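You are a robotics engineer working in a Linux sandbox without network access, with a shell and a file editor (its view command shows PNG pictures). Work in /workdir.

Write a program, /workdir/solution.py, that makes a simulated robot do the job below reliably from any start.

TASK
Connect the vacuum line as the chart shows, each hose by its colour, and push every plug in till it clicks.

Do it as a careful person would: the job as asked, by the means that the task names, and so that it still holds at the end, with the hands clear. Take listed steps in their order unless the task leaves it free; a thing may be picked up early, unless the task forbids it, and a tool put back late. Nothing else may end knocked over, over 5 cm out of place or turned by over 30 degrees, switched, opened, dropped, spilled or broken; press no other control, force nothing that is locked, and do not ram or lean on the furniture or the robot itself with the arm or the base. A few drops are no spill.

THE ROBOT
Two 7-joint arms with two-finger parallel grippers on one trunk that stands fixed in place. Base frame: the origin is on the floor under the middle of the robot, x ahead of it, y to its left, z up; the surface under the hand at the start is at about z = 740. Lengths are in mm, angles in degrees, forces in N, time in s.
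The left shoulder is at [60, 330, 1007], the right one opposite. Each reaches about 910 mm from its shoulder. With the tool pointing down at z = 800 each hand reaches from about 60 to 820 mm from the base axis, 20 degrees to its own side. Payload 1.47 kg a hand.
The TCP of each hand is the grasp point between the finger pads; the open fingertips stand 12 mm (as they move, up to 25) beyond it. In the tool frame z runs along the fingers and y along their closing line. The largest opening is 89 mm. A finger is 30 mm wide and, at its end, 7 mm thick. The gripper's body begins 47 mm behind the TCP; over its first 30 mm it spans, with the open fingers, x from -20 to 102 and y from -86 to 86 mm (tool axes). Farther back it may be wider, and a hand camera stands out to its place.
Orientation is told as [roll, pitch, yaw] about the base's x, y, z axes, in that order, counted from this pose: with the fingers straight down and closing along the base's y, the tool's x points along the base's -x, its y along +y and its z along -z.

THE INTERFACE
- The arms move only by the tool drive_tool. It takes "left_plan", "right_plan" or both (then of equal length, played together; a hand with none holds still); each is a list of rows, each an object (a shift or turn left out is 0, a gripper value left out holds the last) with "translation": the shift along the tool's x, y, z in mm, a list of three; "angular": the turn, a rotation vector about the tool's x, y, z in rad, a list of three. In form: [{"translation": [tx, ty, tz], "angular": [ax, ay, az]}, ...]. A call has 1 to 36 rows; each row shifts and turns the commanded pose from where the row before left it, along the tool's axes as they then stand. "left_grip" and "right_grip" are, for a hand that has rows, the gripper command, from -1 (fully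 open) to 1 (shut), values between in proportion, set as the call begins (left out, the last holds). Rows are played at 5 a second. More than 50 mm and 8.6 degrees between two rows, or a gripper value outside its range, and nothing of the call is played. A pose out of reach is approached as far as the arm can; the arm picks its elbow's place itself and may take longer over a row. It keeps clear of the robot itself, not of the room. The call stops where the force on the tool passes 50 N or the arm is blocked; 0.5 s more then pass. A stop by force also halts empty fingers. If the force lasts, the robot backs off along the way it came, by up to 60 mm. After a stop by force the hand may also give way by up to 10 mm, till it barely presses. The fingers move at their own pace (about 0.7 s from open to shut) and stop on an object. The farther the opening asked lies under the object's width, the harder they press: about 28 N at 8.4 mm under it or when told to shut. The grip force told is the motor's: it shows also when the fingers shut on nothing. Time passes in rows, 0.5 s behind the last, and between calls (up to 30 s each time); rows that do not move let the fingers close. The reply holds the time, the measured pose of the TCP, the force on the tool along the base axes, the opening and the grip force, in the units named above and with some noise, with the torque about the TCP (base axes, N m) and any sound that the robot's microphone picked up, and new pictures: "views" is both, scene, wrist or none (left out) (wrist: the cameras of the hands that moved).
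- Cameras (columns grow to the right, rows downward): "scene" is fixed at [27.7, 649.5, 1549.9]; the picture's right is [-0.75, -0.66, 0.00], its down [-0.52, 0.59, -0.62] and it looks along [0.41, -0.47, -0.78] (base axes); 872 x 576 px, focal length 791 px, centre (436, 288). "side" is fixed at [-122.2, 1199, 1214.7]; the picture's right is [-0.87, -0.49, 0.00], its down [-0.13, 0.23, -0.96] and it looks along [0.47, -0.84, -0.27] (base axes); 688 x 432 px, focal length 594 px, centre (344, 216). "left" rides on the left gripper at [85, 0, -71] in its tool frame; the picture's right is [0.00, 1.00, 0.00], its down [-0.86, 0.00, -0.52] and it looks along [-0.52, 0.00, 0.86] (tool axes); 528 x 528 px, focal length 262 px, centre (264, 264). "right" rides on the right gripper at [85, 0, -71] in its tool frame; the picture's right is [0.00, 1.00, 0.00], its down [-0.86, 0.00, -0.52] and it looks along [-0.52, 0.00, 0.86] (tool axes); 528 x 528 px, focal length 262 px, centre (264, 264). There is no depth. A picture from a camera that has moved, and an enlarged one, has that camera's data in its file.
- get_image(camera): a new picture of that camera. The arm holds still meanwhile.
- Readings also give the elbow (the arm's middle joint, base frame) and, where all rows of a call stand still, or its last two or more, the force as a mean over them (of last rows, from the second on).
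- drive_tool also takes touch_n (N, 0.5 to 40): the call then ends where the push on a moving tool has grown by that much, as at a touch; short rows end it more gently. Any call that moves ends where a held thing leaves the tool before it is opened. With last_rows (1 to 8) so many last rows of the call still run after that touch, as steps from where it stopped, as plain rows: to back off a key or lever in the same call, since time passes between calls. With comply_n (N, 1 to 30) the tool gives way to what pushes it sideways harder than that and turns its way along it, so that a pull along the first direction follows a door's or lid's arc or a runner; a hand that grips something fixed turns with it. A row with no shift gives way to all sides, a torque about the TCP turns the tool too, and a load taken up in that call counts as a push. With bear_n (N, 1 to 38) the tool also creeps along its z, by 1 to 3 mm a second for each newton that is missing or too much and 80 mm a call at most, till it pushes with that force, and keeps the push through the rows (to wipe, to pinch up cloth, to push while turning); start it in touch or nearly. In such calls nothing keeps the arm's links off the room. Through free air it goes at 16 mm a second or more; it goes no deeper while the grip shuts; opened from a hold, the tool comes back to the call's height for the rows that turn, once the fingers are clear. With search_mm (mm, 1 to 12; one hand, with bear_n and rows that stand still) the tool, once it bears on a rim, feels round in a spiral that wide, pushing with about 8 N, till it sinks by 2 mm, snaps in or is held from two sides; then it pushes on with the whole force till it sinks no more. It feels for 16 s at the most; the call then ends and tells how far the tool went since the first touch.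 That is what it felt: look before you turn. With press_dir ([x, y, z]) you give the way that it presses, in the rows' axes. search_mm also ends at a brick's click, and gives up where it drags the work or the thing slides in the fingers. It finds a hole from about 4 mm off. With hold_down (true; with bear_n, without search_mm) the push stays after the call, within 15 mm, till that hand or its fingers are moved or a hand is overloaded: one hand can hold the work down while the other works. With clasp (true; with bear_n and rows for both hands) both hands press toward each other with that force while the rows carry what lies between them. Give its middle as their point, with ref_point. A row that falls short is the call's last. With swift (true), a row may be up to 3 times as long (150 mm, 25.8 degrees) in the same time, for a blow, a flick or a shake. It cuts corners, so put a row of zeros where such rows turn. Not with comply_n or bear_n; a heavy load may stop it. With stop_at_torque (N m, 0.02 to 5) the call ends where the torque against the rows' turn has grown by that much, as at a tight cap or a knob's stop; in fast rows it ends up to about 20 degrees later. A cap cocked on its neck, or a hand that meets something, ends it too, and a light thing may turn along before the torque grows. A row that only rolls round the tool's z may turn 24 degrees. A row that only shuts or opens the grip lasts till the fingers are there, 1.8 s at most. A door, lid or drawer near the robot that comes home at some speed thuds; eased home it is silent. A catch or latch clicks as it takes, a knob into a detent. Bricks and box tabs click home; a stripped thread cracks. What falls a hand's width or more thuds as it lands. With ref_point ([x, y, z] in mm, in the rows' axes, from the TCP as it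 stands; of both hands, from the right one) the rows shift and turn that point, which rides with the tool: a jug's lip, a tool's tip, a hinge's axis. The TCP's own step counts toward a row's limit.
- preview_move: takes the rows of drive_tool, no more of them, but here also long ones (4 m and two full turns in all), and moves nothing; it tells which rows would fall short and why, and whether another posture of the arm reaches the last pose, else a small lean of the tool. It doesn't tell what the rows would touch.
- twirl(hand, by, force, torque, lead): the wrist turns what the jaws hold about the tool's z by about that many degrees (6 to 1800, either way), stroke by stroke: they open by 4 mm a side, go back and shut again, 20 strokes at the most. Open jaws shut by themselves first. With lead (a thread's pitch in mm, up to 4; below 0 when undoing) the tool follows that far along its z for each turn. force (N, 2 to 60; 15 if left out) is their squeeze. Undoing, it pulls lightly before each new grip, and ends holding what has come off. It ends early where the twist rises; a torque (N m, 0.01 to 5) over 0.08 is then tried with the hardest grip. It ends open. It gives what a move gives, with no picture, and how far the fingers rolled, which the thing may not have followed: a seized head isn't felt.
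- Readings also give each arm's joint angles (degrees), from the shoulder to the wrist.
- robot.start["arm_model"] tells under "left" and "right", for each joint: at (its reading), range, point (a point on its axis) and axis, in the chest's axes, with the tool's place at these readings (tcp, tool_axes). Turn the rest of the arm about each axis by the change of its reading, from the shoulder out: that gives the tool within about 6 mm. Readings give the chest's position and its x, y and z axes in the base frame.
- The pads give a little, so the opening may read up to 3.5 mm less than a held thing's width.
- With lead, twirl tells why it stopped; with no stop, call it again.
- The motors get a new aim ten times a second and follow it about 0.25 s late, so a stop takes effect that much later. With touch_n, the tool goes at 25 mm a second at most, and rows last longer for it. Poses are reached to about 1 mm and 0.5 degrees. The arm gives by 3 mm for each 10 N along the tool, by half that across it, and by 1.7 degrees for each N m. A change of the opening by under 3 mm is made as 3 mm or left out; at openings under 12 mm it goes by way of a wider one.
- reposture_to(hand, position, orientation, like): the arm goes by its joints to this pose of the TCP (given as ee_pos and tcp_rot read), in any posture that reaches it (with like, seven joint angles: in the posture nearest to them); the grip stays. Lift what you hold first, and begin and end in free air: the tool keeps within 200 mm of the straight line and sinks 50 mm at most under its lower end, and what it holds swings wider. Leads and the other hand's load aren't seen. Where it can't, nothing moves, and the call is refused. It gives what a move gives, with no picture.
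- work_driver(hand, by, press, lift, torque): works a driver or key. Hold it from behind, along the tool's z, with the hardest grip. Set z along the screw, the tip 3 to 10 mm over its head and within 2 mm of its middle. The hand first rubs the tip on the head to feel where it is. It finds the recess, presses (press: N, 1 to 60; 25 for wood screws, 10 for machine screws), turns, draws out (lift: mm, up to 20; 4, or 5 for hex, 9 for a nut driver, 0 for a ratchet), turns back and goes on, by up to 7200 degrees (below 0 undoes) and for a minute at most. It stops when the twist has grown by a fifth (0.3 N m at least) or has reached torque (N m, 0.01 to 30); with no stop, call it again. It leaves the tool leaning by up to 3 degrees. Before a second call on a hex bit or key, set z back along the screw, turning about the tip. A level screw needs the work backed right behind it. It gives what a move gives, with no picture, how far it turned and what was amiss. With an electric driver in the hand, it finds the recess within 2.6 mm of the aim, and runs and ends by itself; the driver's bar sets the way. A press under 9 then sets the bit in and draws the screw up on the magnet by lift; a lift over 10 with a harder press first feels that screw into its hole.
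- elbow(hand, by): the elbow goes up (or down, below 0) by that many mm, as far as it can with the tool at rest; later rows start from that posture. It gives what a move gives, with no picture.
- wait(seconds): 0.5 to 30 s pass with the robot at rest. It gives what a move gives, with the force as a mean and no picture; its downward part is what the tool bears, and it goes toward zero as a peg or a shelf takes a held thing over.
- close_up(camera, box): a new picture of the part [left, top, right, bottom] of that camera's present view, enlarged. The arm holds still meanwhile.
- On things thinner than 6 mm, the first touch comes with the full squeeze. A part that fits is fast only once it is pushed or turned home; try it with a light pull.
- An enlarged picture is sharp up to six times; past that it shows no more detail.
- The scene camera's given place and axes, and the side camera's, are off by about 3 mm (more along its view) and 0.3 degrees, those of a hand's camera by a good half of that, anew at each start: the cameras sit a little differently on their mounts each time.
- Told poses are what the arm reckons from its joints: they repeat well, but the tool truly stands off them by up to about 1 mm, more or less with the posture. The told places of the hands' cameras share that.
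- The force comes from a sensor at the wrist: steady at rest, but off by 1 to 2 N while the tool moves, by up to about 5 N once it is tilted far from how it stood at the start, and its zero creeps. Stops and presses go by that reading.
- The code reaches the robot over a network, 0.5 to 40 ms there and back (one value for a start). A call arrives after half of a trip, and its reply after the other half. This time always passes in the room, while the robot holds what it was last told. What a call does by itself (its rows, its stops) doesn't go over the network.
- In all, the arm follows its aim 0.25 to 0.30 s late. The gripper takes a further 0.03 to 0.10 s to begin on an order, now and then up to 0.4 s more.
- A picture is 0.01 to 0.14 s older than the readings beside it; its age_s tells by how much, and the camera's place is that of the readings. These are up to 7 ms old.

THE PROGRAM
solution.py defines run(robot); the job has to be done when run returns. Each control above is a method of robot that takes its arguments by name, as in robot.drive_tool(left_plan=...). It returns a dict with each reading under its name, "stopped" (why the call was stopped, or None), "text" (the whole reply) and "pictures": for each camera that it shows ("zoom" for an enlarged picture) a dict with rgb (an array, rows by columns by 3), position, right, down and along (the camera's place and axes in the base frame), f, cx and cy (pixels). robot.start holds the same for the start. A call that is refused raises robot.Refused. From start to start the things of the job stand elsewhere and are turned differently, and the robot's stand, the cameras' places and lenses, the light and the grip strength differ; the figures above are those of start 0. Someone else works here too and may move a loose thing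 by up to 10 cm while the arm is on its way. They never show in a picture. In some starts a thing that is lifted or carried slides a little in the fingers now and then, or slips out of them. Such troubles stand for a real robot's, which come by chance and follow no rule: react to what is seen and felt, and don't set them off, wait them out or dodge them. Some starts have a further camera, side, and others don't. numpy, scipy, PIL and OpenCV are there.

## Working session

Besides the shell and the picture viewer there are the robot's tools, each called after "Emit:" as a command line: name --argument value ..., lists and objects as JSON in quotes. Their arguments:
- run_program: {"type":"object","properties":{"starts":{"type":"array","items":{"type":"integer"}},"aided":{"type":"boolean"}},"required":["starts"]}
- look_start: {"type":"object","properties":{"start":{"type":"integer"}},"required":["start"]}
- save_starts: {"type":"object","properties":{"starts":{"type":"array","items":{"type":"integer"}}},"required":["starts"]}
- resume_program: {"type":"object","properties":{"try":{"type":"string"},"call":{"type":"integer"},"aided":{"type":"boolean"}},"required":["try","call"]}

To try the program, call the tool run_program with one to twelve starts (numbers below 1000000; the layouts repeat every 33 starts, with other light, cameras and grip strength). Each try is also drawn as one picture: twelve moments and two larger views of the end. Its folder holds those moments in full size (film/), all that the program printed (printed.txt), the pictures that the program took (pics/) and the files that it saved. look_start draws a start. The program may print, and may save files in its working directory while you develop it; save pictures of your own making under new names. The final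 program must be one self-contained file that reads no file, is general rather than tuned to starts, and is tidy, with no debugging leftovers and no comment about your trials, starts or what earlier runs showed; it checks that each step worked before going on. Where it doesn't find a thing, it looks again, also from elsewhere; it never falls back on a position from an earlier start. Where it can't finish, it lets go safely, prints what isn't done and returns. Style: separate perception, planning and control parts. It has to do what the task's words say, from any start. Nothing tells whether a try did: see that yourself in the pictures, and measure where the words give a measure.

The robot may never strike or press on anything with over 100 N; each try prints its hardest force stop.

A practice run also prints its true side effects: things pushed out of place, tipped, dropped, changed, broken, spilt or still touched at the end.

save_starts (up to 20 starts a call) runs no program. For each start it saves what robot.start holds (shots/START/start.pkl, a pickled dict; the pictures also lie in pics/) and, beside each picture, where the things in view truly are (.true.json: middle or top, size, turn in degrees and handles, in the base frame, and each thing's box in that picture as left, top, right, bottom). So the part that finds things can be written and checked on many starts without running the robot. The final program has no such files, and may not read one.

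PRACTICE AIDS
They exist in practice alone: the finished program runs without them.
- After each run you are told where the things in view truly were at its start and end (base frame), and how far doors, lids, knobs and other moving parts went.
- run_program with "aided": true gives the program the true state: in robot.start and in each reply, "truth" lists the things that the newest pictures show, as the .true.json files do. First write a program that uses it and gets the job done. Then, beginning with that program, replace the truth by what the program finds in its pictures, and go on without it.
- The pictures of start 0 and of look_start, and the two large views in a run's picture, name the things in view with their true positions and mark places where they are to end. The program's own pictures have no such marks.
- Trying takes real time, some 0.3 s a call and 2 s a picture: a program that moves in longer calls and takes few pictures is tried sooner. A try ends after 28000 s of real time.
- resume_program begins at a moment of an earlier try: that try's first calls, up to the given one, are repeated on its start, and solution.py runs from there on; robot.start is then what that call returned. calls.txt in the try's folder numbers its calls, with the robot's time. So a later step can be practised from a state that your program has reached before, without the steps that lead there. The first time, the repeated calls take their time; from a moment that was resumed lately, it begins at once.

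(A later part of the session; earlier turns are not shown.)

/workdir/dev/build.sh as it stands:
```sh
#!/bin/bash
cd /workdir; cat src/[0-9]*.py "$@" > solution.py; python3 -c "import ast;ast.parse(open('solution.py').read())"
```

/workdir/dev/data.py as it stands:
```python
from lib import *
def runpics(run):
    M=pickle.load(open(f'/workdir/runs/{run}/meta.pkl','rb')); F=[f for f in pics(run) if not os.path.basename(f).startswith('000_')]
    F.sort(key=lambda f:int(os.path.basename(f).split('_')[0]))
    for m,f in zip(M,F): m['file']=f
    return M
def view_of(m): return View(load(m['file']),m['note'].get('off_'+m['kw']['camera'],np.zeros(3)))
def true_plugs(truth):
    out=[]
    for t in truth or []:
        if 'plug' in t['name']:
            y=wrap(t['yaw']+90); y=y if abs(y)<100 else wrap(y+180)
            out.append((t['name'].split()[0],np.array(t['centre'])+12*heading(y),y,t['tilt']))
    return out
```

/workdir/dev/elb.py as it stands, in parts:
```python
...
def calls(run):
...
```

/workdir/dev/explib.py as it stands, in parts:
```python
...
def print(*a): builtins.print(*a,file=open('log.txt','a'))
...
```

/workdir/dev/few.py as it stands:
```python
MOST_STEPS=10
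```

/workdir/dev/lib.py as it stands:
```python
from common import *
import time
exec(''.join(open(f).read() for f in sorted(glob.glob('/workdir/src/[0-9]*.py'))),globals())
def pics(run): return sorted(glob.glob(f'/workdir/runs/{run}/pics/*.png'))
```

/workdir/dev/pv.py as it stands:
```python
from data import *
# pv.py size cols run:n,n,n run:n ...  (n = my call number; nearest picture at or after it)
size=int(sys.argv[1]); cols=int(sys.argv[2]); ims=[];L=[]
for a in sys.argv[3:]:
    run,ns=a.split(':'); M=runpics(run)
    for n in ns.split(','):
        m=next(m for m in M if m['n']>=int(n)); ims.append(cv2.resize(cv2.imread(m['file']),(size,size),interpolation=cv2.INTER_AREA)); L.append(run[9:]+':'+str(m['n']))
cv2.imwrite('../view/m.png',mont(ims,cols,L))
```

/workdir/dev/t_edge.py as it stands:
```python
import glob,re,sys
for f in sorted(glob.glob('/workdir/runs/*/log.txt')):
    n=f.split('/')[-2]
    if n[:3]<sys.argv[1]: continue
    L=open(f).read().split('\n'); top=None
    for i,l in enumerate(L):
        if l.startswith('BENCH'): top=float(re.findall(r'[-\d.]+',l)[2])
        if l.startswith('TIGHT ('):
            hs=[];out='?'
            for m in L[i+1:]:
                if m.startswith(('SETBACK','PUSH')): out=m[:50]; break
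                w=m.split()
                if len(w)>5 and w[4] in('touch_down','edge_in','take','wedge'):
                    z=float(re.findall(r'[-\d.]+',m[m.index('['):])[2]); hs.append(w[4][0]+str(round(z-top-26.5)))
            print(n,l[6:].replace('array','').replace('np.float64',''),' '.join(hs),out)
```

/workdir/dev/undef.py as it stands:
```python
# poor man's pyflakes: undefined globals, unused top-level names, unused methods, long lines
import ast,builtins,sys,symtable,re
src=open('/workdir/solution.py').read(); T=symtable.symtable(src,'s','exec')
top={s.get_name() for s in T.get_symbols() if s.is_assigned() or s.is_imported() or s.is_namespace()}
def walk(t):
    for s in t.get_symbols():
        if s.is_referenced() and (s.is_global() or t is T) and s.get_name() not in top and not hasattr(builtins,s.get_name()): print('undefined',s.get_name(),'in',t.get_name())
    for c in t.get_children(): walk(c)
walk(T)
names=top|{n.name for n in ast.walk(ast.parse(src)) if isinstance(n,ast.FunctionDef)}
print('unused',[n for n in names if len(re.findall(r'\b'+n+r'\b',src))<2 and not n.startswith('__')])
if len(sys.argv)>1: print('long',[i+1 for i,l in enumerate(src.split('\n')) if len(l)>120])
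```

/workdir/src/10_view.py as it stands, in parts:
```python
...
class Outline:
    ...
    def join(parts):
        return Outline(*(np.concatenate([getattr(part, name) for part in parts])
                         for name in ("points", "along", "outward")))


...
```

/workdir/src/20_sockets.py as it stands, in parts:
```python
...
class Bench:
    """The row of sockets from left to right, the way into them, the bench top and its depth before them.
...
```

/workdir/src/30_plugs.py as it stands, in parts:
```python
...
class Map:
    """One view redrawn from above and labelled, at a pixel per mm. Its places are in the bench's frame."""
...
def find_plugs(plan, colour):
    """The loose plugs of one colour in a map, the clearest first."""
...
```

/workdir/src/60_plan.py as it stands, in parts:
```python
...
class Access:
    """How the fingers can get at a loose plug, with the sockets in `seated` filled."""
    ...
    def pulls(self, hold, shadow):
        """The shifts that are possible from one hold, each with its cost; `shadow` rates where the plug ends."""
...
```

View /workdir/view/m.png

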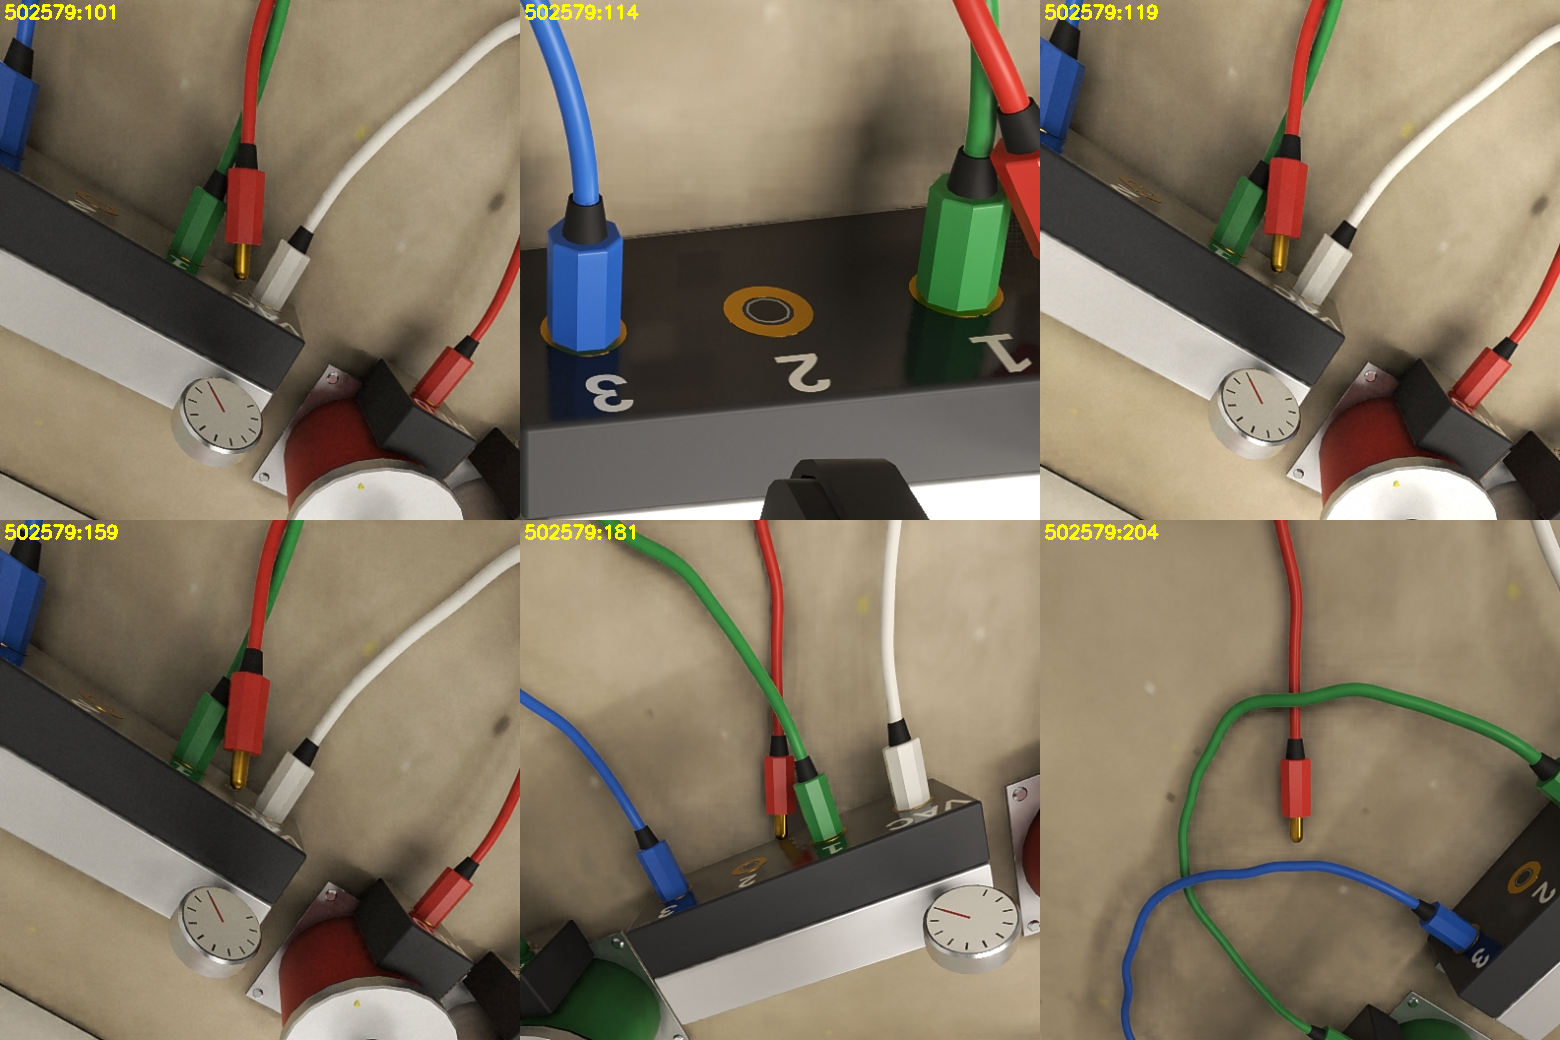

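```bash
cd /workdir/dev && cat > t_hold.py <<'EOF'
from data import *
W=(0,0,1,3,1,2,3,4,2,4)
r=sys.argv[1]
for k in sys.argv[2].split(','):
    m=next(m for m in runpics(r) if m['n']>=int(k))
    n=m['note']; b=Bench(*n['bench'][:3]); b.depth=n['bench'][3]
    plan=Map(view_of(m),b); P=find_plugs(plan,n['colour'])
    p=min(P,key=lambda p:np.linalg.norm(p.place-n['plug'][0]))
    a=Access(p,W,set(n['seated']))
    print(m['n'],p.place,p.yaw,len(a.line)*4,[(int(x.back),round(float(x.room))) for x in a.holds])
    for h in a.holds[::4]:
        o=sorted(a.pulls(h,lambda p:0),key=lambda o:o[0])[:1]
        print('  ',h.back,h.place.round(),round(h.yaw),[(round(float(c),1),s.round()) for c,s in o])
EOF
python3 t_hold.py 044_start502579 104,122,162; python3 pv.py 520 3 044_start502579:104,122,162
```

```text
104 [ -8.96 -15.07] 28.80000000000001 200 [(62, -6), (66, -6), (70, -6), (74, -7), (78, -9), (82, -11), (86, -11), (90, -13), (94, -12), (98, -13), (102, -13), (106, -13), (110, -13), (114, -13), (118, -13), (122, -14), (126, -15), (130, -16), (134, -16), (138, -14), (142, -12), (146, -11), (150, -8), (154, -3), (158, 0), (162, 0), (166, -1), (170, -1), (174, 0), (178, -1), (182, -1), (186, -2), (190, -4)]
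   62.0 [-64. -43.] 23 [(-7.3, array([-53., -70.]))]
   78.0 [-79. -49.] 21 [(0.6, array([-25., -55.]))]
   94.0 [-94. -53.] 14 [(5.8, array([-31., -51.]))]
   110.0 [-110.  -57.] 14 [(11.1, array([-25., -41.]))]
   126.0 [-125.  -61.] 9 [(17.2, array([-36.,  80.]))]
   142.0 [-141.  -61.] -11 [(12.4, array([-29.,  83.]))]
   158.0 [-156.  -55.] -36 [(12.1, array([-12.,  79.]))]
   174.0 [-167.  -43.] -54 [(15.5, array([10., 67.]))]
   190.0 [-175.  -30.] -60 [(27.0, array([15., 58.]))]
122 [ -8.36 -17.96] 24.599999999999994 200 [(62, -6), (66, -6), (70, -8), (74, -9), (78, -11), (82, -12), (86, -13), (90, -13), (94, -13), (98, -13), (102, -13), (106, -13), (110, -13), (114, -14), (118, -14), (122, -15), (126, -16), (130, -17), (134, -15), (138, -14), (142, -11), (146, -10), (150, -7), (154, -2), (158, 0), (162, 1), (166, 1), (170, 1), (174, 1), (178, 1), (182, 1), (186, 0), (190, -3)]
   62.0 [-65. -43.] 22 [(-6.6, array([-55., -69.]))]
   78.0 [-80. -49.] 18 [(1.8, array([-27., -53.]))]
   94.0 [-95. -53.] 10 [(8.2, array([-34., -49.]))]
   110.0 [-111.  -55.] 10 [(16.3, array([ -6., -60.]))]
   126.0 [-127.  -59.] 9 [(17.2, array([-36.,  80.]))]
   142.0 [-143.  -59.] -9 [(17.2, array([-8., 80.]))]
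   158.0 [-157.  -52.] -41 [(8.7, array([-6., 80.]))]
   174.0 [-167.  -40.] -56 [(16.5, array([13., 67.]))]
   190.0 [-176.  -27.] -56 [(29.5, array([12., 59.]))]
162 [ -8.68 -17.53] 24.5 200 [(62, -5), (66, -6), (70, -8), (74, -9), (78, -11), (82, -12), (86, -13), (90, -14), (94, -13), (98, -14), (102, -14), (106, -13), (110, -13), (114, -13), (118, -13), (122, -15), (126, -16), (130, -17), (134, -16), (138, -14), (142, -12), (146, -9), (150, -6), (154, -3), (158, -1), (162, -1), (166, 0), (170, 1), (174, 1), (178, 1), (182, 1), (186, 0), (190, -2)]
   62.0 [-65. -44.] 23 [(-7.5, array([-53., -70.]))]
   78.0 [-80. -49.] 18 [(2.0, array([-27., -53.]))]
   94.0 [-95. -53.] 9 [(8.2, array([-35., -49.]))]
   110.0 [-111.  -56.] 13 [(15.0, array([-26., -40.]))]
   126.0 [-127.  -59.] 7 [(17.0, array([-33.,  81.]))]
   142.0 [-143.  -59.] -11 [(14.8, array([-29.,  83.]))]
   158.0 [-157.  -53.] -39 [(11.0, array([-9., 79.]))]
   174.0 [-167.  -40.] -56 [(16.4, array([13., 67.]))]
   190.0 [-176.  -27.] -60 [(28.8, array([15., 58.]))]
```

View /workdir/view/m.png

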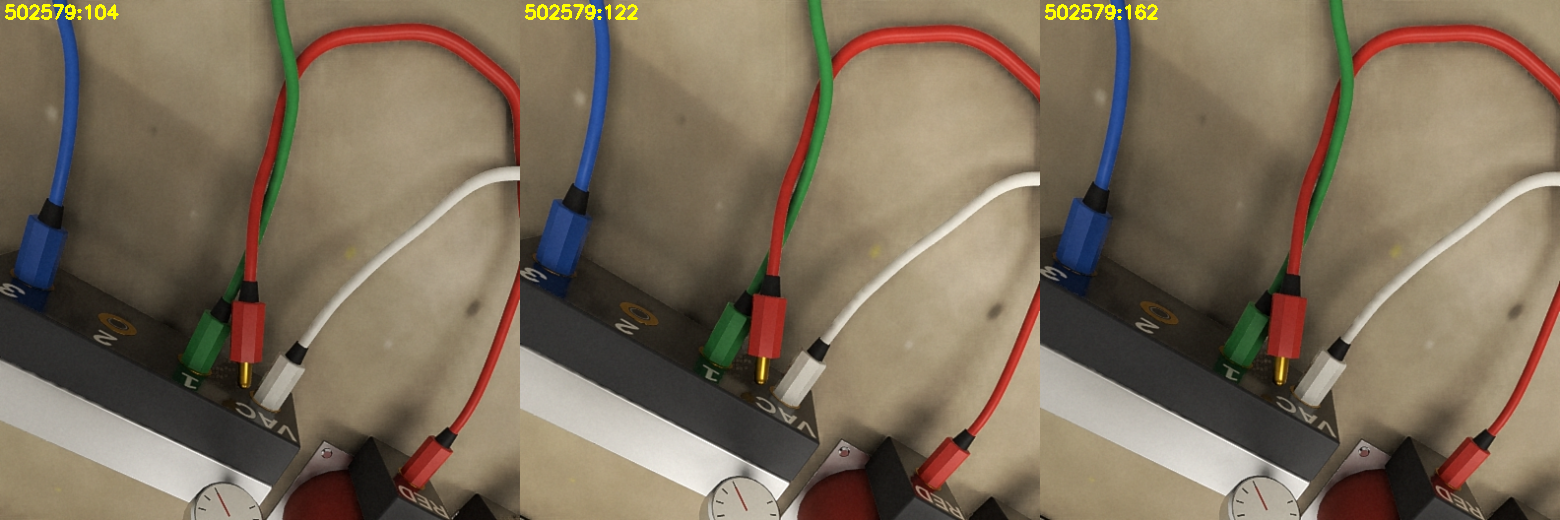

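```bash
cd /workdir && dev/build.sh dev/hooks.py dev/hooks2.py dev/resume.py dev/few.py
```

```text
(no output)
```

Emit:
resume_program --try "019_start75" --call 262 --aided true

```text
start 75: the program ran to its end; ended at 636 s after 118 calls; force stops 0; side effects: none; picture: runs/045_start75/film.png
truly, at the start (base frame, mm): black hose middle [411.0, 134.0, 750.0]; black hose plug middle [504.0, 241.0, 752.0], turned -63.0 degrees; black hose plug middle [534.0, 125.0, 752.0], turned -65.0 degrees; white hose middle [401.0, 4.0, 748.0]; white hose plug middle [498.0, 91.0, 752.0], turned -80.0 degrees; white hose plug middle [538.0, -40.0, 752.0], turned -83.0 degrees; red hose middle [518.0, 6.0, 750.0]; red hose plug middle [646.0, 53.0, 752.0], turned -99.0 degrees; red hose plug middle [627.0, -61.0, 752.0], turned -99.0 degrees; green hose middle [545.0, -249.0, 749.0]; green hose plug middle [608.0, -132.0, 752.0], turned -54.0 degrees; green hose plug middle [676.0, -226.0, 752.0], turned -54.0 degrees; blue hose middle [486.0, -315.0, 747.0]; blue hose plug middle [571.0, -213.0, 752.0], turned -65.0 degrees; blue hose plug middle [618.0, -319.0, 752.0], turned -66.0 degrees
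truly, at the end (base frame, mm): black hose middle [504.0, 247.0, 772.0]; black hose plug middle [585.0, 363.0, 783.0], turned -76.0 degrees; black hose plug middle [610.0, 254.0, 783.0], turned -75.0 degrees; white hose middle [539.0, 88.0, 764.0]; white hose plug middle [622.0, 209.0, 783.0], turned -76.0 degrees; white hose plug middle [671.0, 3.0, 783.0], turned -77.0 degrees; red hose middle [562.0, -20.0, 766.0]; red hose plug middle [645.0, 110.0, 783.0], turned -76.0 degrees; red hose plug middle [693.0, -87.0, 783.0], turned -77.0 degrees; green hose middle [596.0, -167.0, 770.0]; green hose plug middle [682.0, -43.0, 783.0], turned -76.0 degrees; green hose plug middle [729.0, -240.0, 783.0], turned -77.0 degrees; blue hose middle [629.0, -273.0, 766.0]; blue hose plug middle [703.0, -132.0, 783.0], turned -76.0 degrees; blue hose plug middle [759.0, -366.0, 783.0], turned -77.0 degrees
```

Emit:
resume_program --try "023_start92" --call 442 --aided true

```text
start 92: the program ran to its end; ended at 1102 s after 350 calls; force stops 0; side effects: none; picture: runs/046_start92/film.png
truly, at the start (base frame, mm): black hose middle [224.0, 339.0, 750.0]; black hose plug middle [351.0, 379.0, 755.0], turned -99.0 degrees; black hose plug middle [333.0, 264.0, 755.0], turned -99.0 degrees; white hose middle [295.0, -24.0, 752.0]; white hose plug middle [340.0, 102.0, 755.0], turned -44.0 degrees; white hose plug middle [420.0, 17.0, 755.0], turned -47.0 degrees; red hose middle [409.0, 63.0, 754.0]; red hose plug middle [530.0, 120.0, 755.0], turned -93.0 degrees; red hose plug middle [523.0, 3.0, 755.0], turned -91.0 degrees; green hose middle [360.0, -115.0, 752.0]; green hose plug middle [481.0, -77.0, 755.0], turned -99.0 degrees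; green hose plug middle [477.0, -181.0, 755.0], turned -97.0 degrees; blue hose middle [442.0, -265.0, 750.0]; blue hose plug middle [574.0, -246.0, 755.0], turned -108.0 degrees; blue hose plug middle [538.0, -356.0, 755.0], turned -108.0 degrees
truly, at the end (base frame, mm): black hose middle [399.0, 332.0, 767.0]; black hose plug middle [507.0, 404.0, 786.0], turned -82.0 degrees; black hose plug middle [523.0, 293.0, 786.0], turned -82.0 degrees; white hose middle [436.0, 124.0, 765.0]; white hose plug middle [529.0, 247.0, 786.0], turned -81.0 degrees; white hose plug middle [558.0, 37.0, 786.0], turned -83.0 degrees; red hose middle [430.0, -19.0, 765.0]; red hose plug middle [508.0, 90.0, 755.0], turned -70.0 degrees; red hose plug middle [572.0, -55.0, 786.0], turned -82.0 degrees; green hose middle [471.0, -125.0, 766.0]; green hose plug middle [565.0, -9.0, 786.0], turned -82.0 degrees; green hose plug middle [593.0, -210.0, 786.0], turned -83.0 degrees; blue hose middle [490.0, -234.0, 772.0]; blue hose plug middle [578.0, -100.0, 786.0], turned -81.0 degrees; blue hose plug middle [611.0, -338.0, 786.0], turned -83.0 degrees
Not done: too many steps went wrong. Sockets, counted from the left, with no plug home: 4.
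```

```bash
cd /workdir && python3 dev/t_edge.py 045; for r in 045_start75 046_start92; do echo $r; grep -E "^(STEP|PULL|SETB|PUSH|HELD|REGR|INSP)" runs/$r/log.txt | cut -c1-120; done
```

```text
045_start75 (22.0, ([ -0., -12.]), -4.7, 8, (11.0)) e20 t16 e19 t16 e10 SETBACK the fingers did not get down to the bench
045_start75 (18.0, ([16., -0.]), -5.0, 8, 0.0) t3 t0 t1 PUSH True [-0.4  0.2  0. ]
045_start75 (14.0, ([24.,  0.]), -3.7, 8, 0.0) t3 t1 t1 PUSH True [ 0.  -0.2  0.8]
046_start92 (22.0, ([-24.,  -0.]), -8.8, 8, (46.0)) t2 t1 t1 PUSH True [ 0.8  0.2 -0. ]
045_start75
STEP 0 #4 white [-32. 255.] 10 -> 2 
SETBACK the fingers did not get down to the bench
STEP 1 #20 blue [-148. -157.] 56 -> 7 
REGRIP 0.0
PUSH True [-0.4  0.2  0. ]
STEP 2 #56 white [-45. 257.] 12 -> 2 
PULL (134.0, array([-171.,  211.]), 50, 4.4, array([-17., -36.]))
STEP 3 #73 white [-117.  286.] 60 -> 2 
REGRIP 2.2
PUSH True [ 0.  -0.2  0.8]
046_start92
STEP 0 #18 red [-32. -39.] -48 -> 6 
PULL (138.0, array([-151.,   28.]), -36, -12.8, array([ 7., 68.]))
SETBACK the fingers' way down is barred
STEP 1 #50 red [-32. -39.] -48 -> 6 
PULL (102.0, array([-118.,   13.]), -24, -18.2, array([-9., 88.]))
SETBACK the fingers' way down is barred
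STEP 2 #82 red [-24. -31.] -37 -> 6 
PULL (98.0, array([-113.,   11.]), -23, -16.5, array([-14., 107.]))
STEP 3 #118 red [-29. -35.] -44 -> 6 
PULL (146.0, array([-154.,   33.]), -42, -9.0, array([14., 66.]))
SETBACK the fingers' way down is barred
STEP 4 #150 green [-70. -15.] -34 -> 5 
PULL (114.0, array([-172.,    4.]), 51, 5.6, array([-41., -91.]))
STEP 5 #185 green [-83. -28.] 16 -> 5 
PUSH True [ 1.2  0.4 -0.2]
STEP 6 #218 red [-24.  -9.] -36 -> 3 
PULL (86.0, array([-103.,   15.]), -29, -2.4, array([-30., 104.]))
STEP 7 #252 red [-58. -41.] -56 -> 6 
PULL (122.0, array([-145.,   40.]), -33, 7.6, array([-98., -20.]))
STEP 8 #288 red [-67. -48.] -54 -> 6 
PUSH True [ 0.8  0.2 -0. ]
STEP 9 #333 red [12. 56.] 2 -> 3 
PULL (74.0, array([-58.,  56.]), -2, 30.8, array([-60.,   2.]))
```

```bash
cd /workdir && python3 - <<'EOF'
import glob,re,collections
D=collections.defaultdict(list)
for d in sorted(glob.glob('runs/*')):
    n=d.split('/')[-1]; r=int(n[:3]); s=int(n.split('start')[1])
    if r in (23,24,25,26,27,28,32,33,34):
        L=open(d+'/calls.txt').read().strip().split('\n')
        D[s%33].append((r,len(L)))
for k in sorted(D): print(k,' '.join(f'{r}:{n}' for r,n in D[k]))
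EOF
grep -E "^(STEP|PULL|SETB|PUSH|TIGHT)" runs/023_start92/log.txt | cut -c1-100
```

```text
0 24:356 27:341 32:377
1 26:330 34:338
2 23:384 26:391 34:391
3 26:372 32:371
4 23:360 26:370 28:364 32:344
5 26:604 27:335 33:365
6 26:375 28:373 33:371
7 24:342 26:346 32:347
8 26:331 34:343
9 27:403 28:373 32:406
10 25:570 27:411 32:485
11 24:357 27:385 33:395
12 25:345 33:335
13 23:345 25:360 32:366
14 24:363 26:350 33:364
15 25:350 28:350 32:369
16 23:434 24:492 27:420 34:511 34:427
17 23:356 24:363 27:348 32:466
18 27:333 34:350
19 25:346 28:331 33:360 34:343
20 23:344 25:358 28:354 33:365
21 23:356 24:367 27:361 28:361 28:361 28:358 34:340
22 23:565 24:404 24:436 25:452 27:667 32:414 34:1372
23 23:361 25:342 34:333
24 23:333 25:337 33:379
25 25:347 34:370
26 23:662 24:363 24:397 26:366 33:435
27 27:336 32:354
28 26:337 28:352 32:344
29 26:358 33:358
30 23:342 24:371 25:344 33:352
31 25:387 28:350 28:345 33:347
32 27:332 34:406
STEP 0 #28 blue [ -74. -388.] -26 -> 9 
PUSH True [ 1.4  0.1 -0.1]
STEP 1 #58 black [-159.  369.] -17 -> 0 
PUSH True [0.7 0.1 0.2]
STEP 2 #85 black [-178.  202.] -61 -> 1 
PUSH True [ 0.8  0.2 -0.7]
STEP 3 #115 blue [ -20. -280.] -10 -> 7 
PUSH True [ 1.4  0.3 -0.1]
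STEP 4 #143 red [-39. -25.] -8 -> 6 ASIDE
PULL (22.0, array([-62., -22.]), -9, 27.0, array([-60.,  -6.]))
STEP 5 #161 white [-143.   12.] 35 -> 4 
PUSH True [-0.3  0.3  0.2]
STEP 6 #200 white [-200.  173.] 68 -> 2 
PUSH True [ 1.2  0.1 -0.2]
STEP 7 #240 green [ -55. -103.] -64 -> 5 ASIDE
PULL (22.0, array([-68., -86.]), -57, 17.2, array([-74.,  67.]))
STEP 8 #270 green [-123. -203.] -58 -> 8 
TIGHT (18.0, array([12.,  0.]), -5.7, 8, 0.0)
PUSH True [-0.2 -0.1 -0. ]
STEP 9 #322 red [-34. -44.] -48 -> 6 
TIGHT None
PULL (142.0, array([-153.,   32.]), -44, -6.1, array([-77., -22.]))
SETBACK the fingers' way down is barred
STEP 10 #352 red [-33. -40.] -48 -> 6 
TIGHT None
PULL (142.0, array([-154.,   32.]), -42, -7.5, array([14., 66.]))
SETBACK the fingers' way down is barred
STEP 11 #382 red [-32. -39.] -48 -> 6 
TIGHT None
PULL (142.0, array([-154.,   32.]), -42, -10.7, array([14., 67.]))
SETBACK the fingers' way down is barred
STEP 12 #412 red [-33. -40.] -49 -> 6 
TIGHT None
PULL (142.0, array([-154.,   31.]), -42, -9.7, array([14., 67.]))
SETBACK the fingers' way down is barred
STEP 13 #442 green [-67. -34.] -33 -> 5 
TIGHT (22.0, array([ -0., -12.]), -8.7, 8, np.float64(26.0))
SETBACK the fingers did not get down to the bench
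STEP 14 #473 green [-67. -16.] -31 -> 5 
PULL (118.0, array([-172.,   -0.]), 51, 6.4, array([-41., -91.]))
STEP 15 #504 green [-88. -13.] 25 -> 5 
PUSH True [-0.   0.2 -0.2]
STEP 16 #549 red [ 1. 38.] 11 -> 3 
TIGHT None
PULL (66.0, array([-66.,  27.]), 11, 2.2, array([-50.,  34.]))
STEP 17 #570 red [-8. 75.] -35 -> 3 
PUSH True [1.9 0.1 0.1]
STEP 18 #602 red [-30.  43.] 10 -> 6 
TIGHT None
PULL (38.0, array([-69.,  37.]), 10, 4.0, array([-73.,  50.]))
STEP 19 #623 red [-54.  21.] -12 -> 6 
TIGHT (26.0, array([ 0., 12.]), -6.3, 8, np.float64(4.0))
PUSH True [ 1.6  0.  -0.7]
```

```bash
cd /workdir && dev/build.sh && python3 dev/undef.py long; cp solution.py dev/solution_v4.py; md5sum solution.py; cat > dev/fresh.py <<'EOF'
import glob,sys,random
used={int(d.split('start')[1]) for d in glob.glob('/workdir/runs/*')}|{int(d.split('/')[-1]) for d in glob.glob('/workdir/shots/*') if d.split('/')[-1].isdigit()}
out=[]
for l in map(int,sys.argv[1].split(',')):
    while True:
        s=random.randrange(30,30000)*33+l
        if s not in used: break
    used.add(s); out.append(s)
print(out)
EOF
python3 dev/fresh.py 22,22,22,22,16,16,16,17,17,26,26,10
```

```text
unused []
long []
114f4e95cb79d080220e4a24e475f33c  solution.py
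[281380, 352363, 532081, 243001, 100996, 75388, 520987, 869963, 106112, 798230, 140441, 4696]
```

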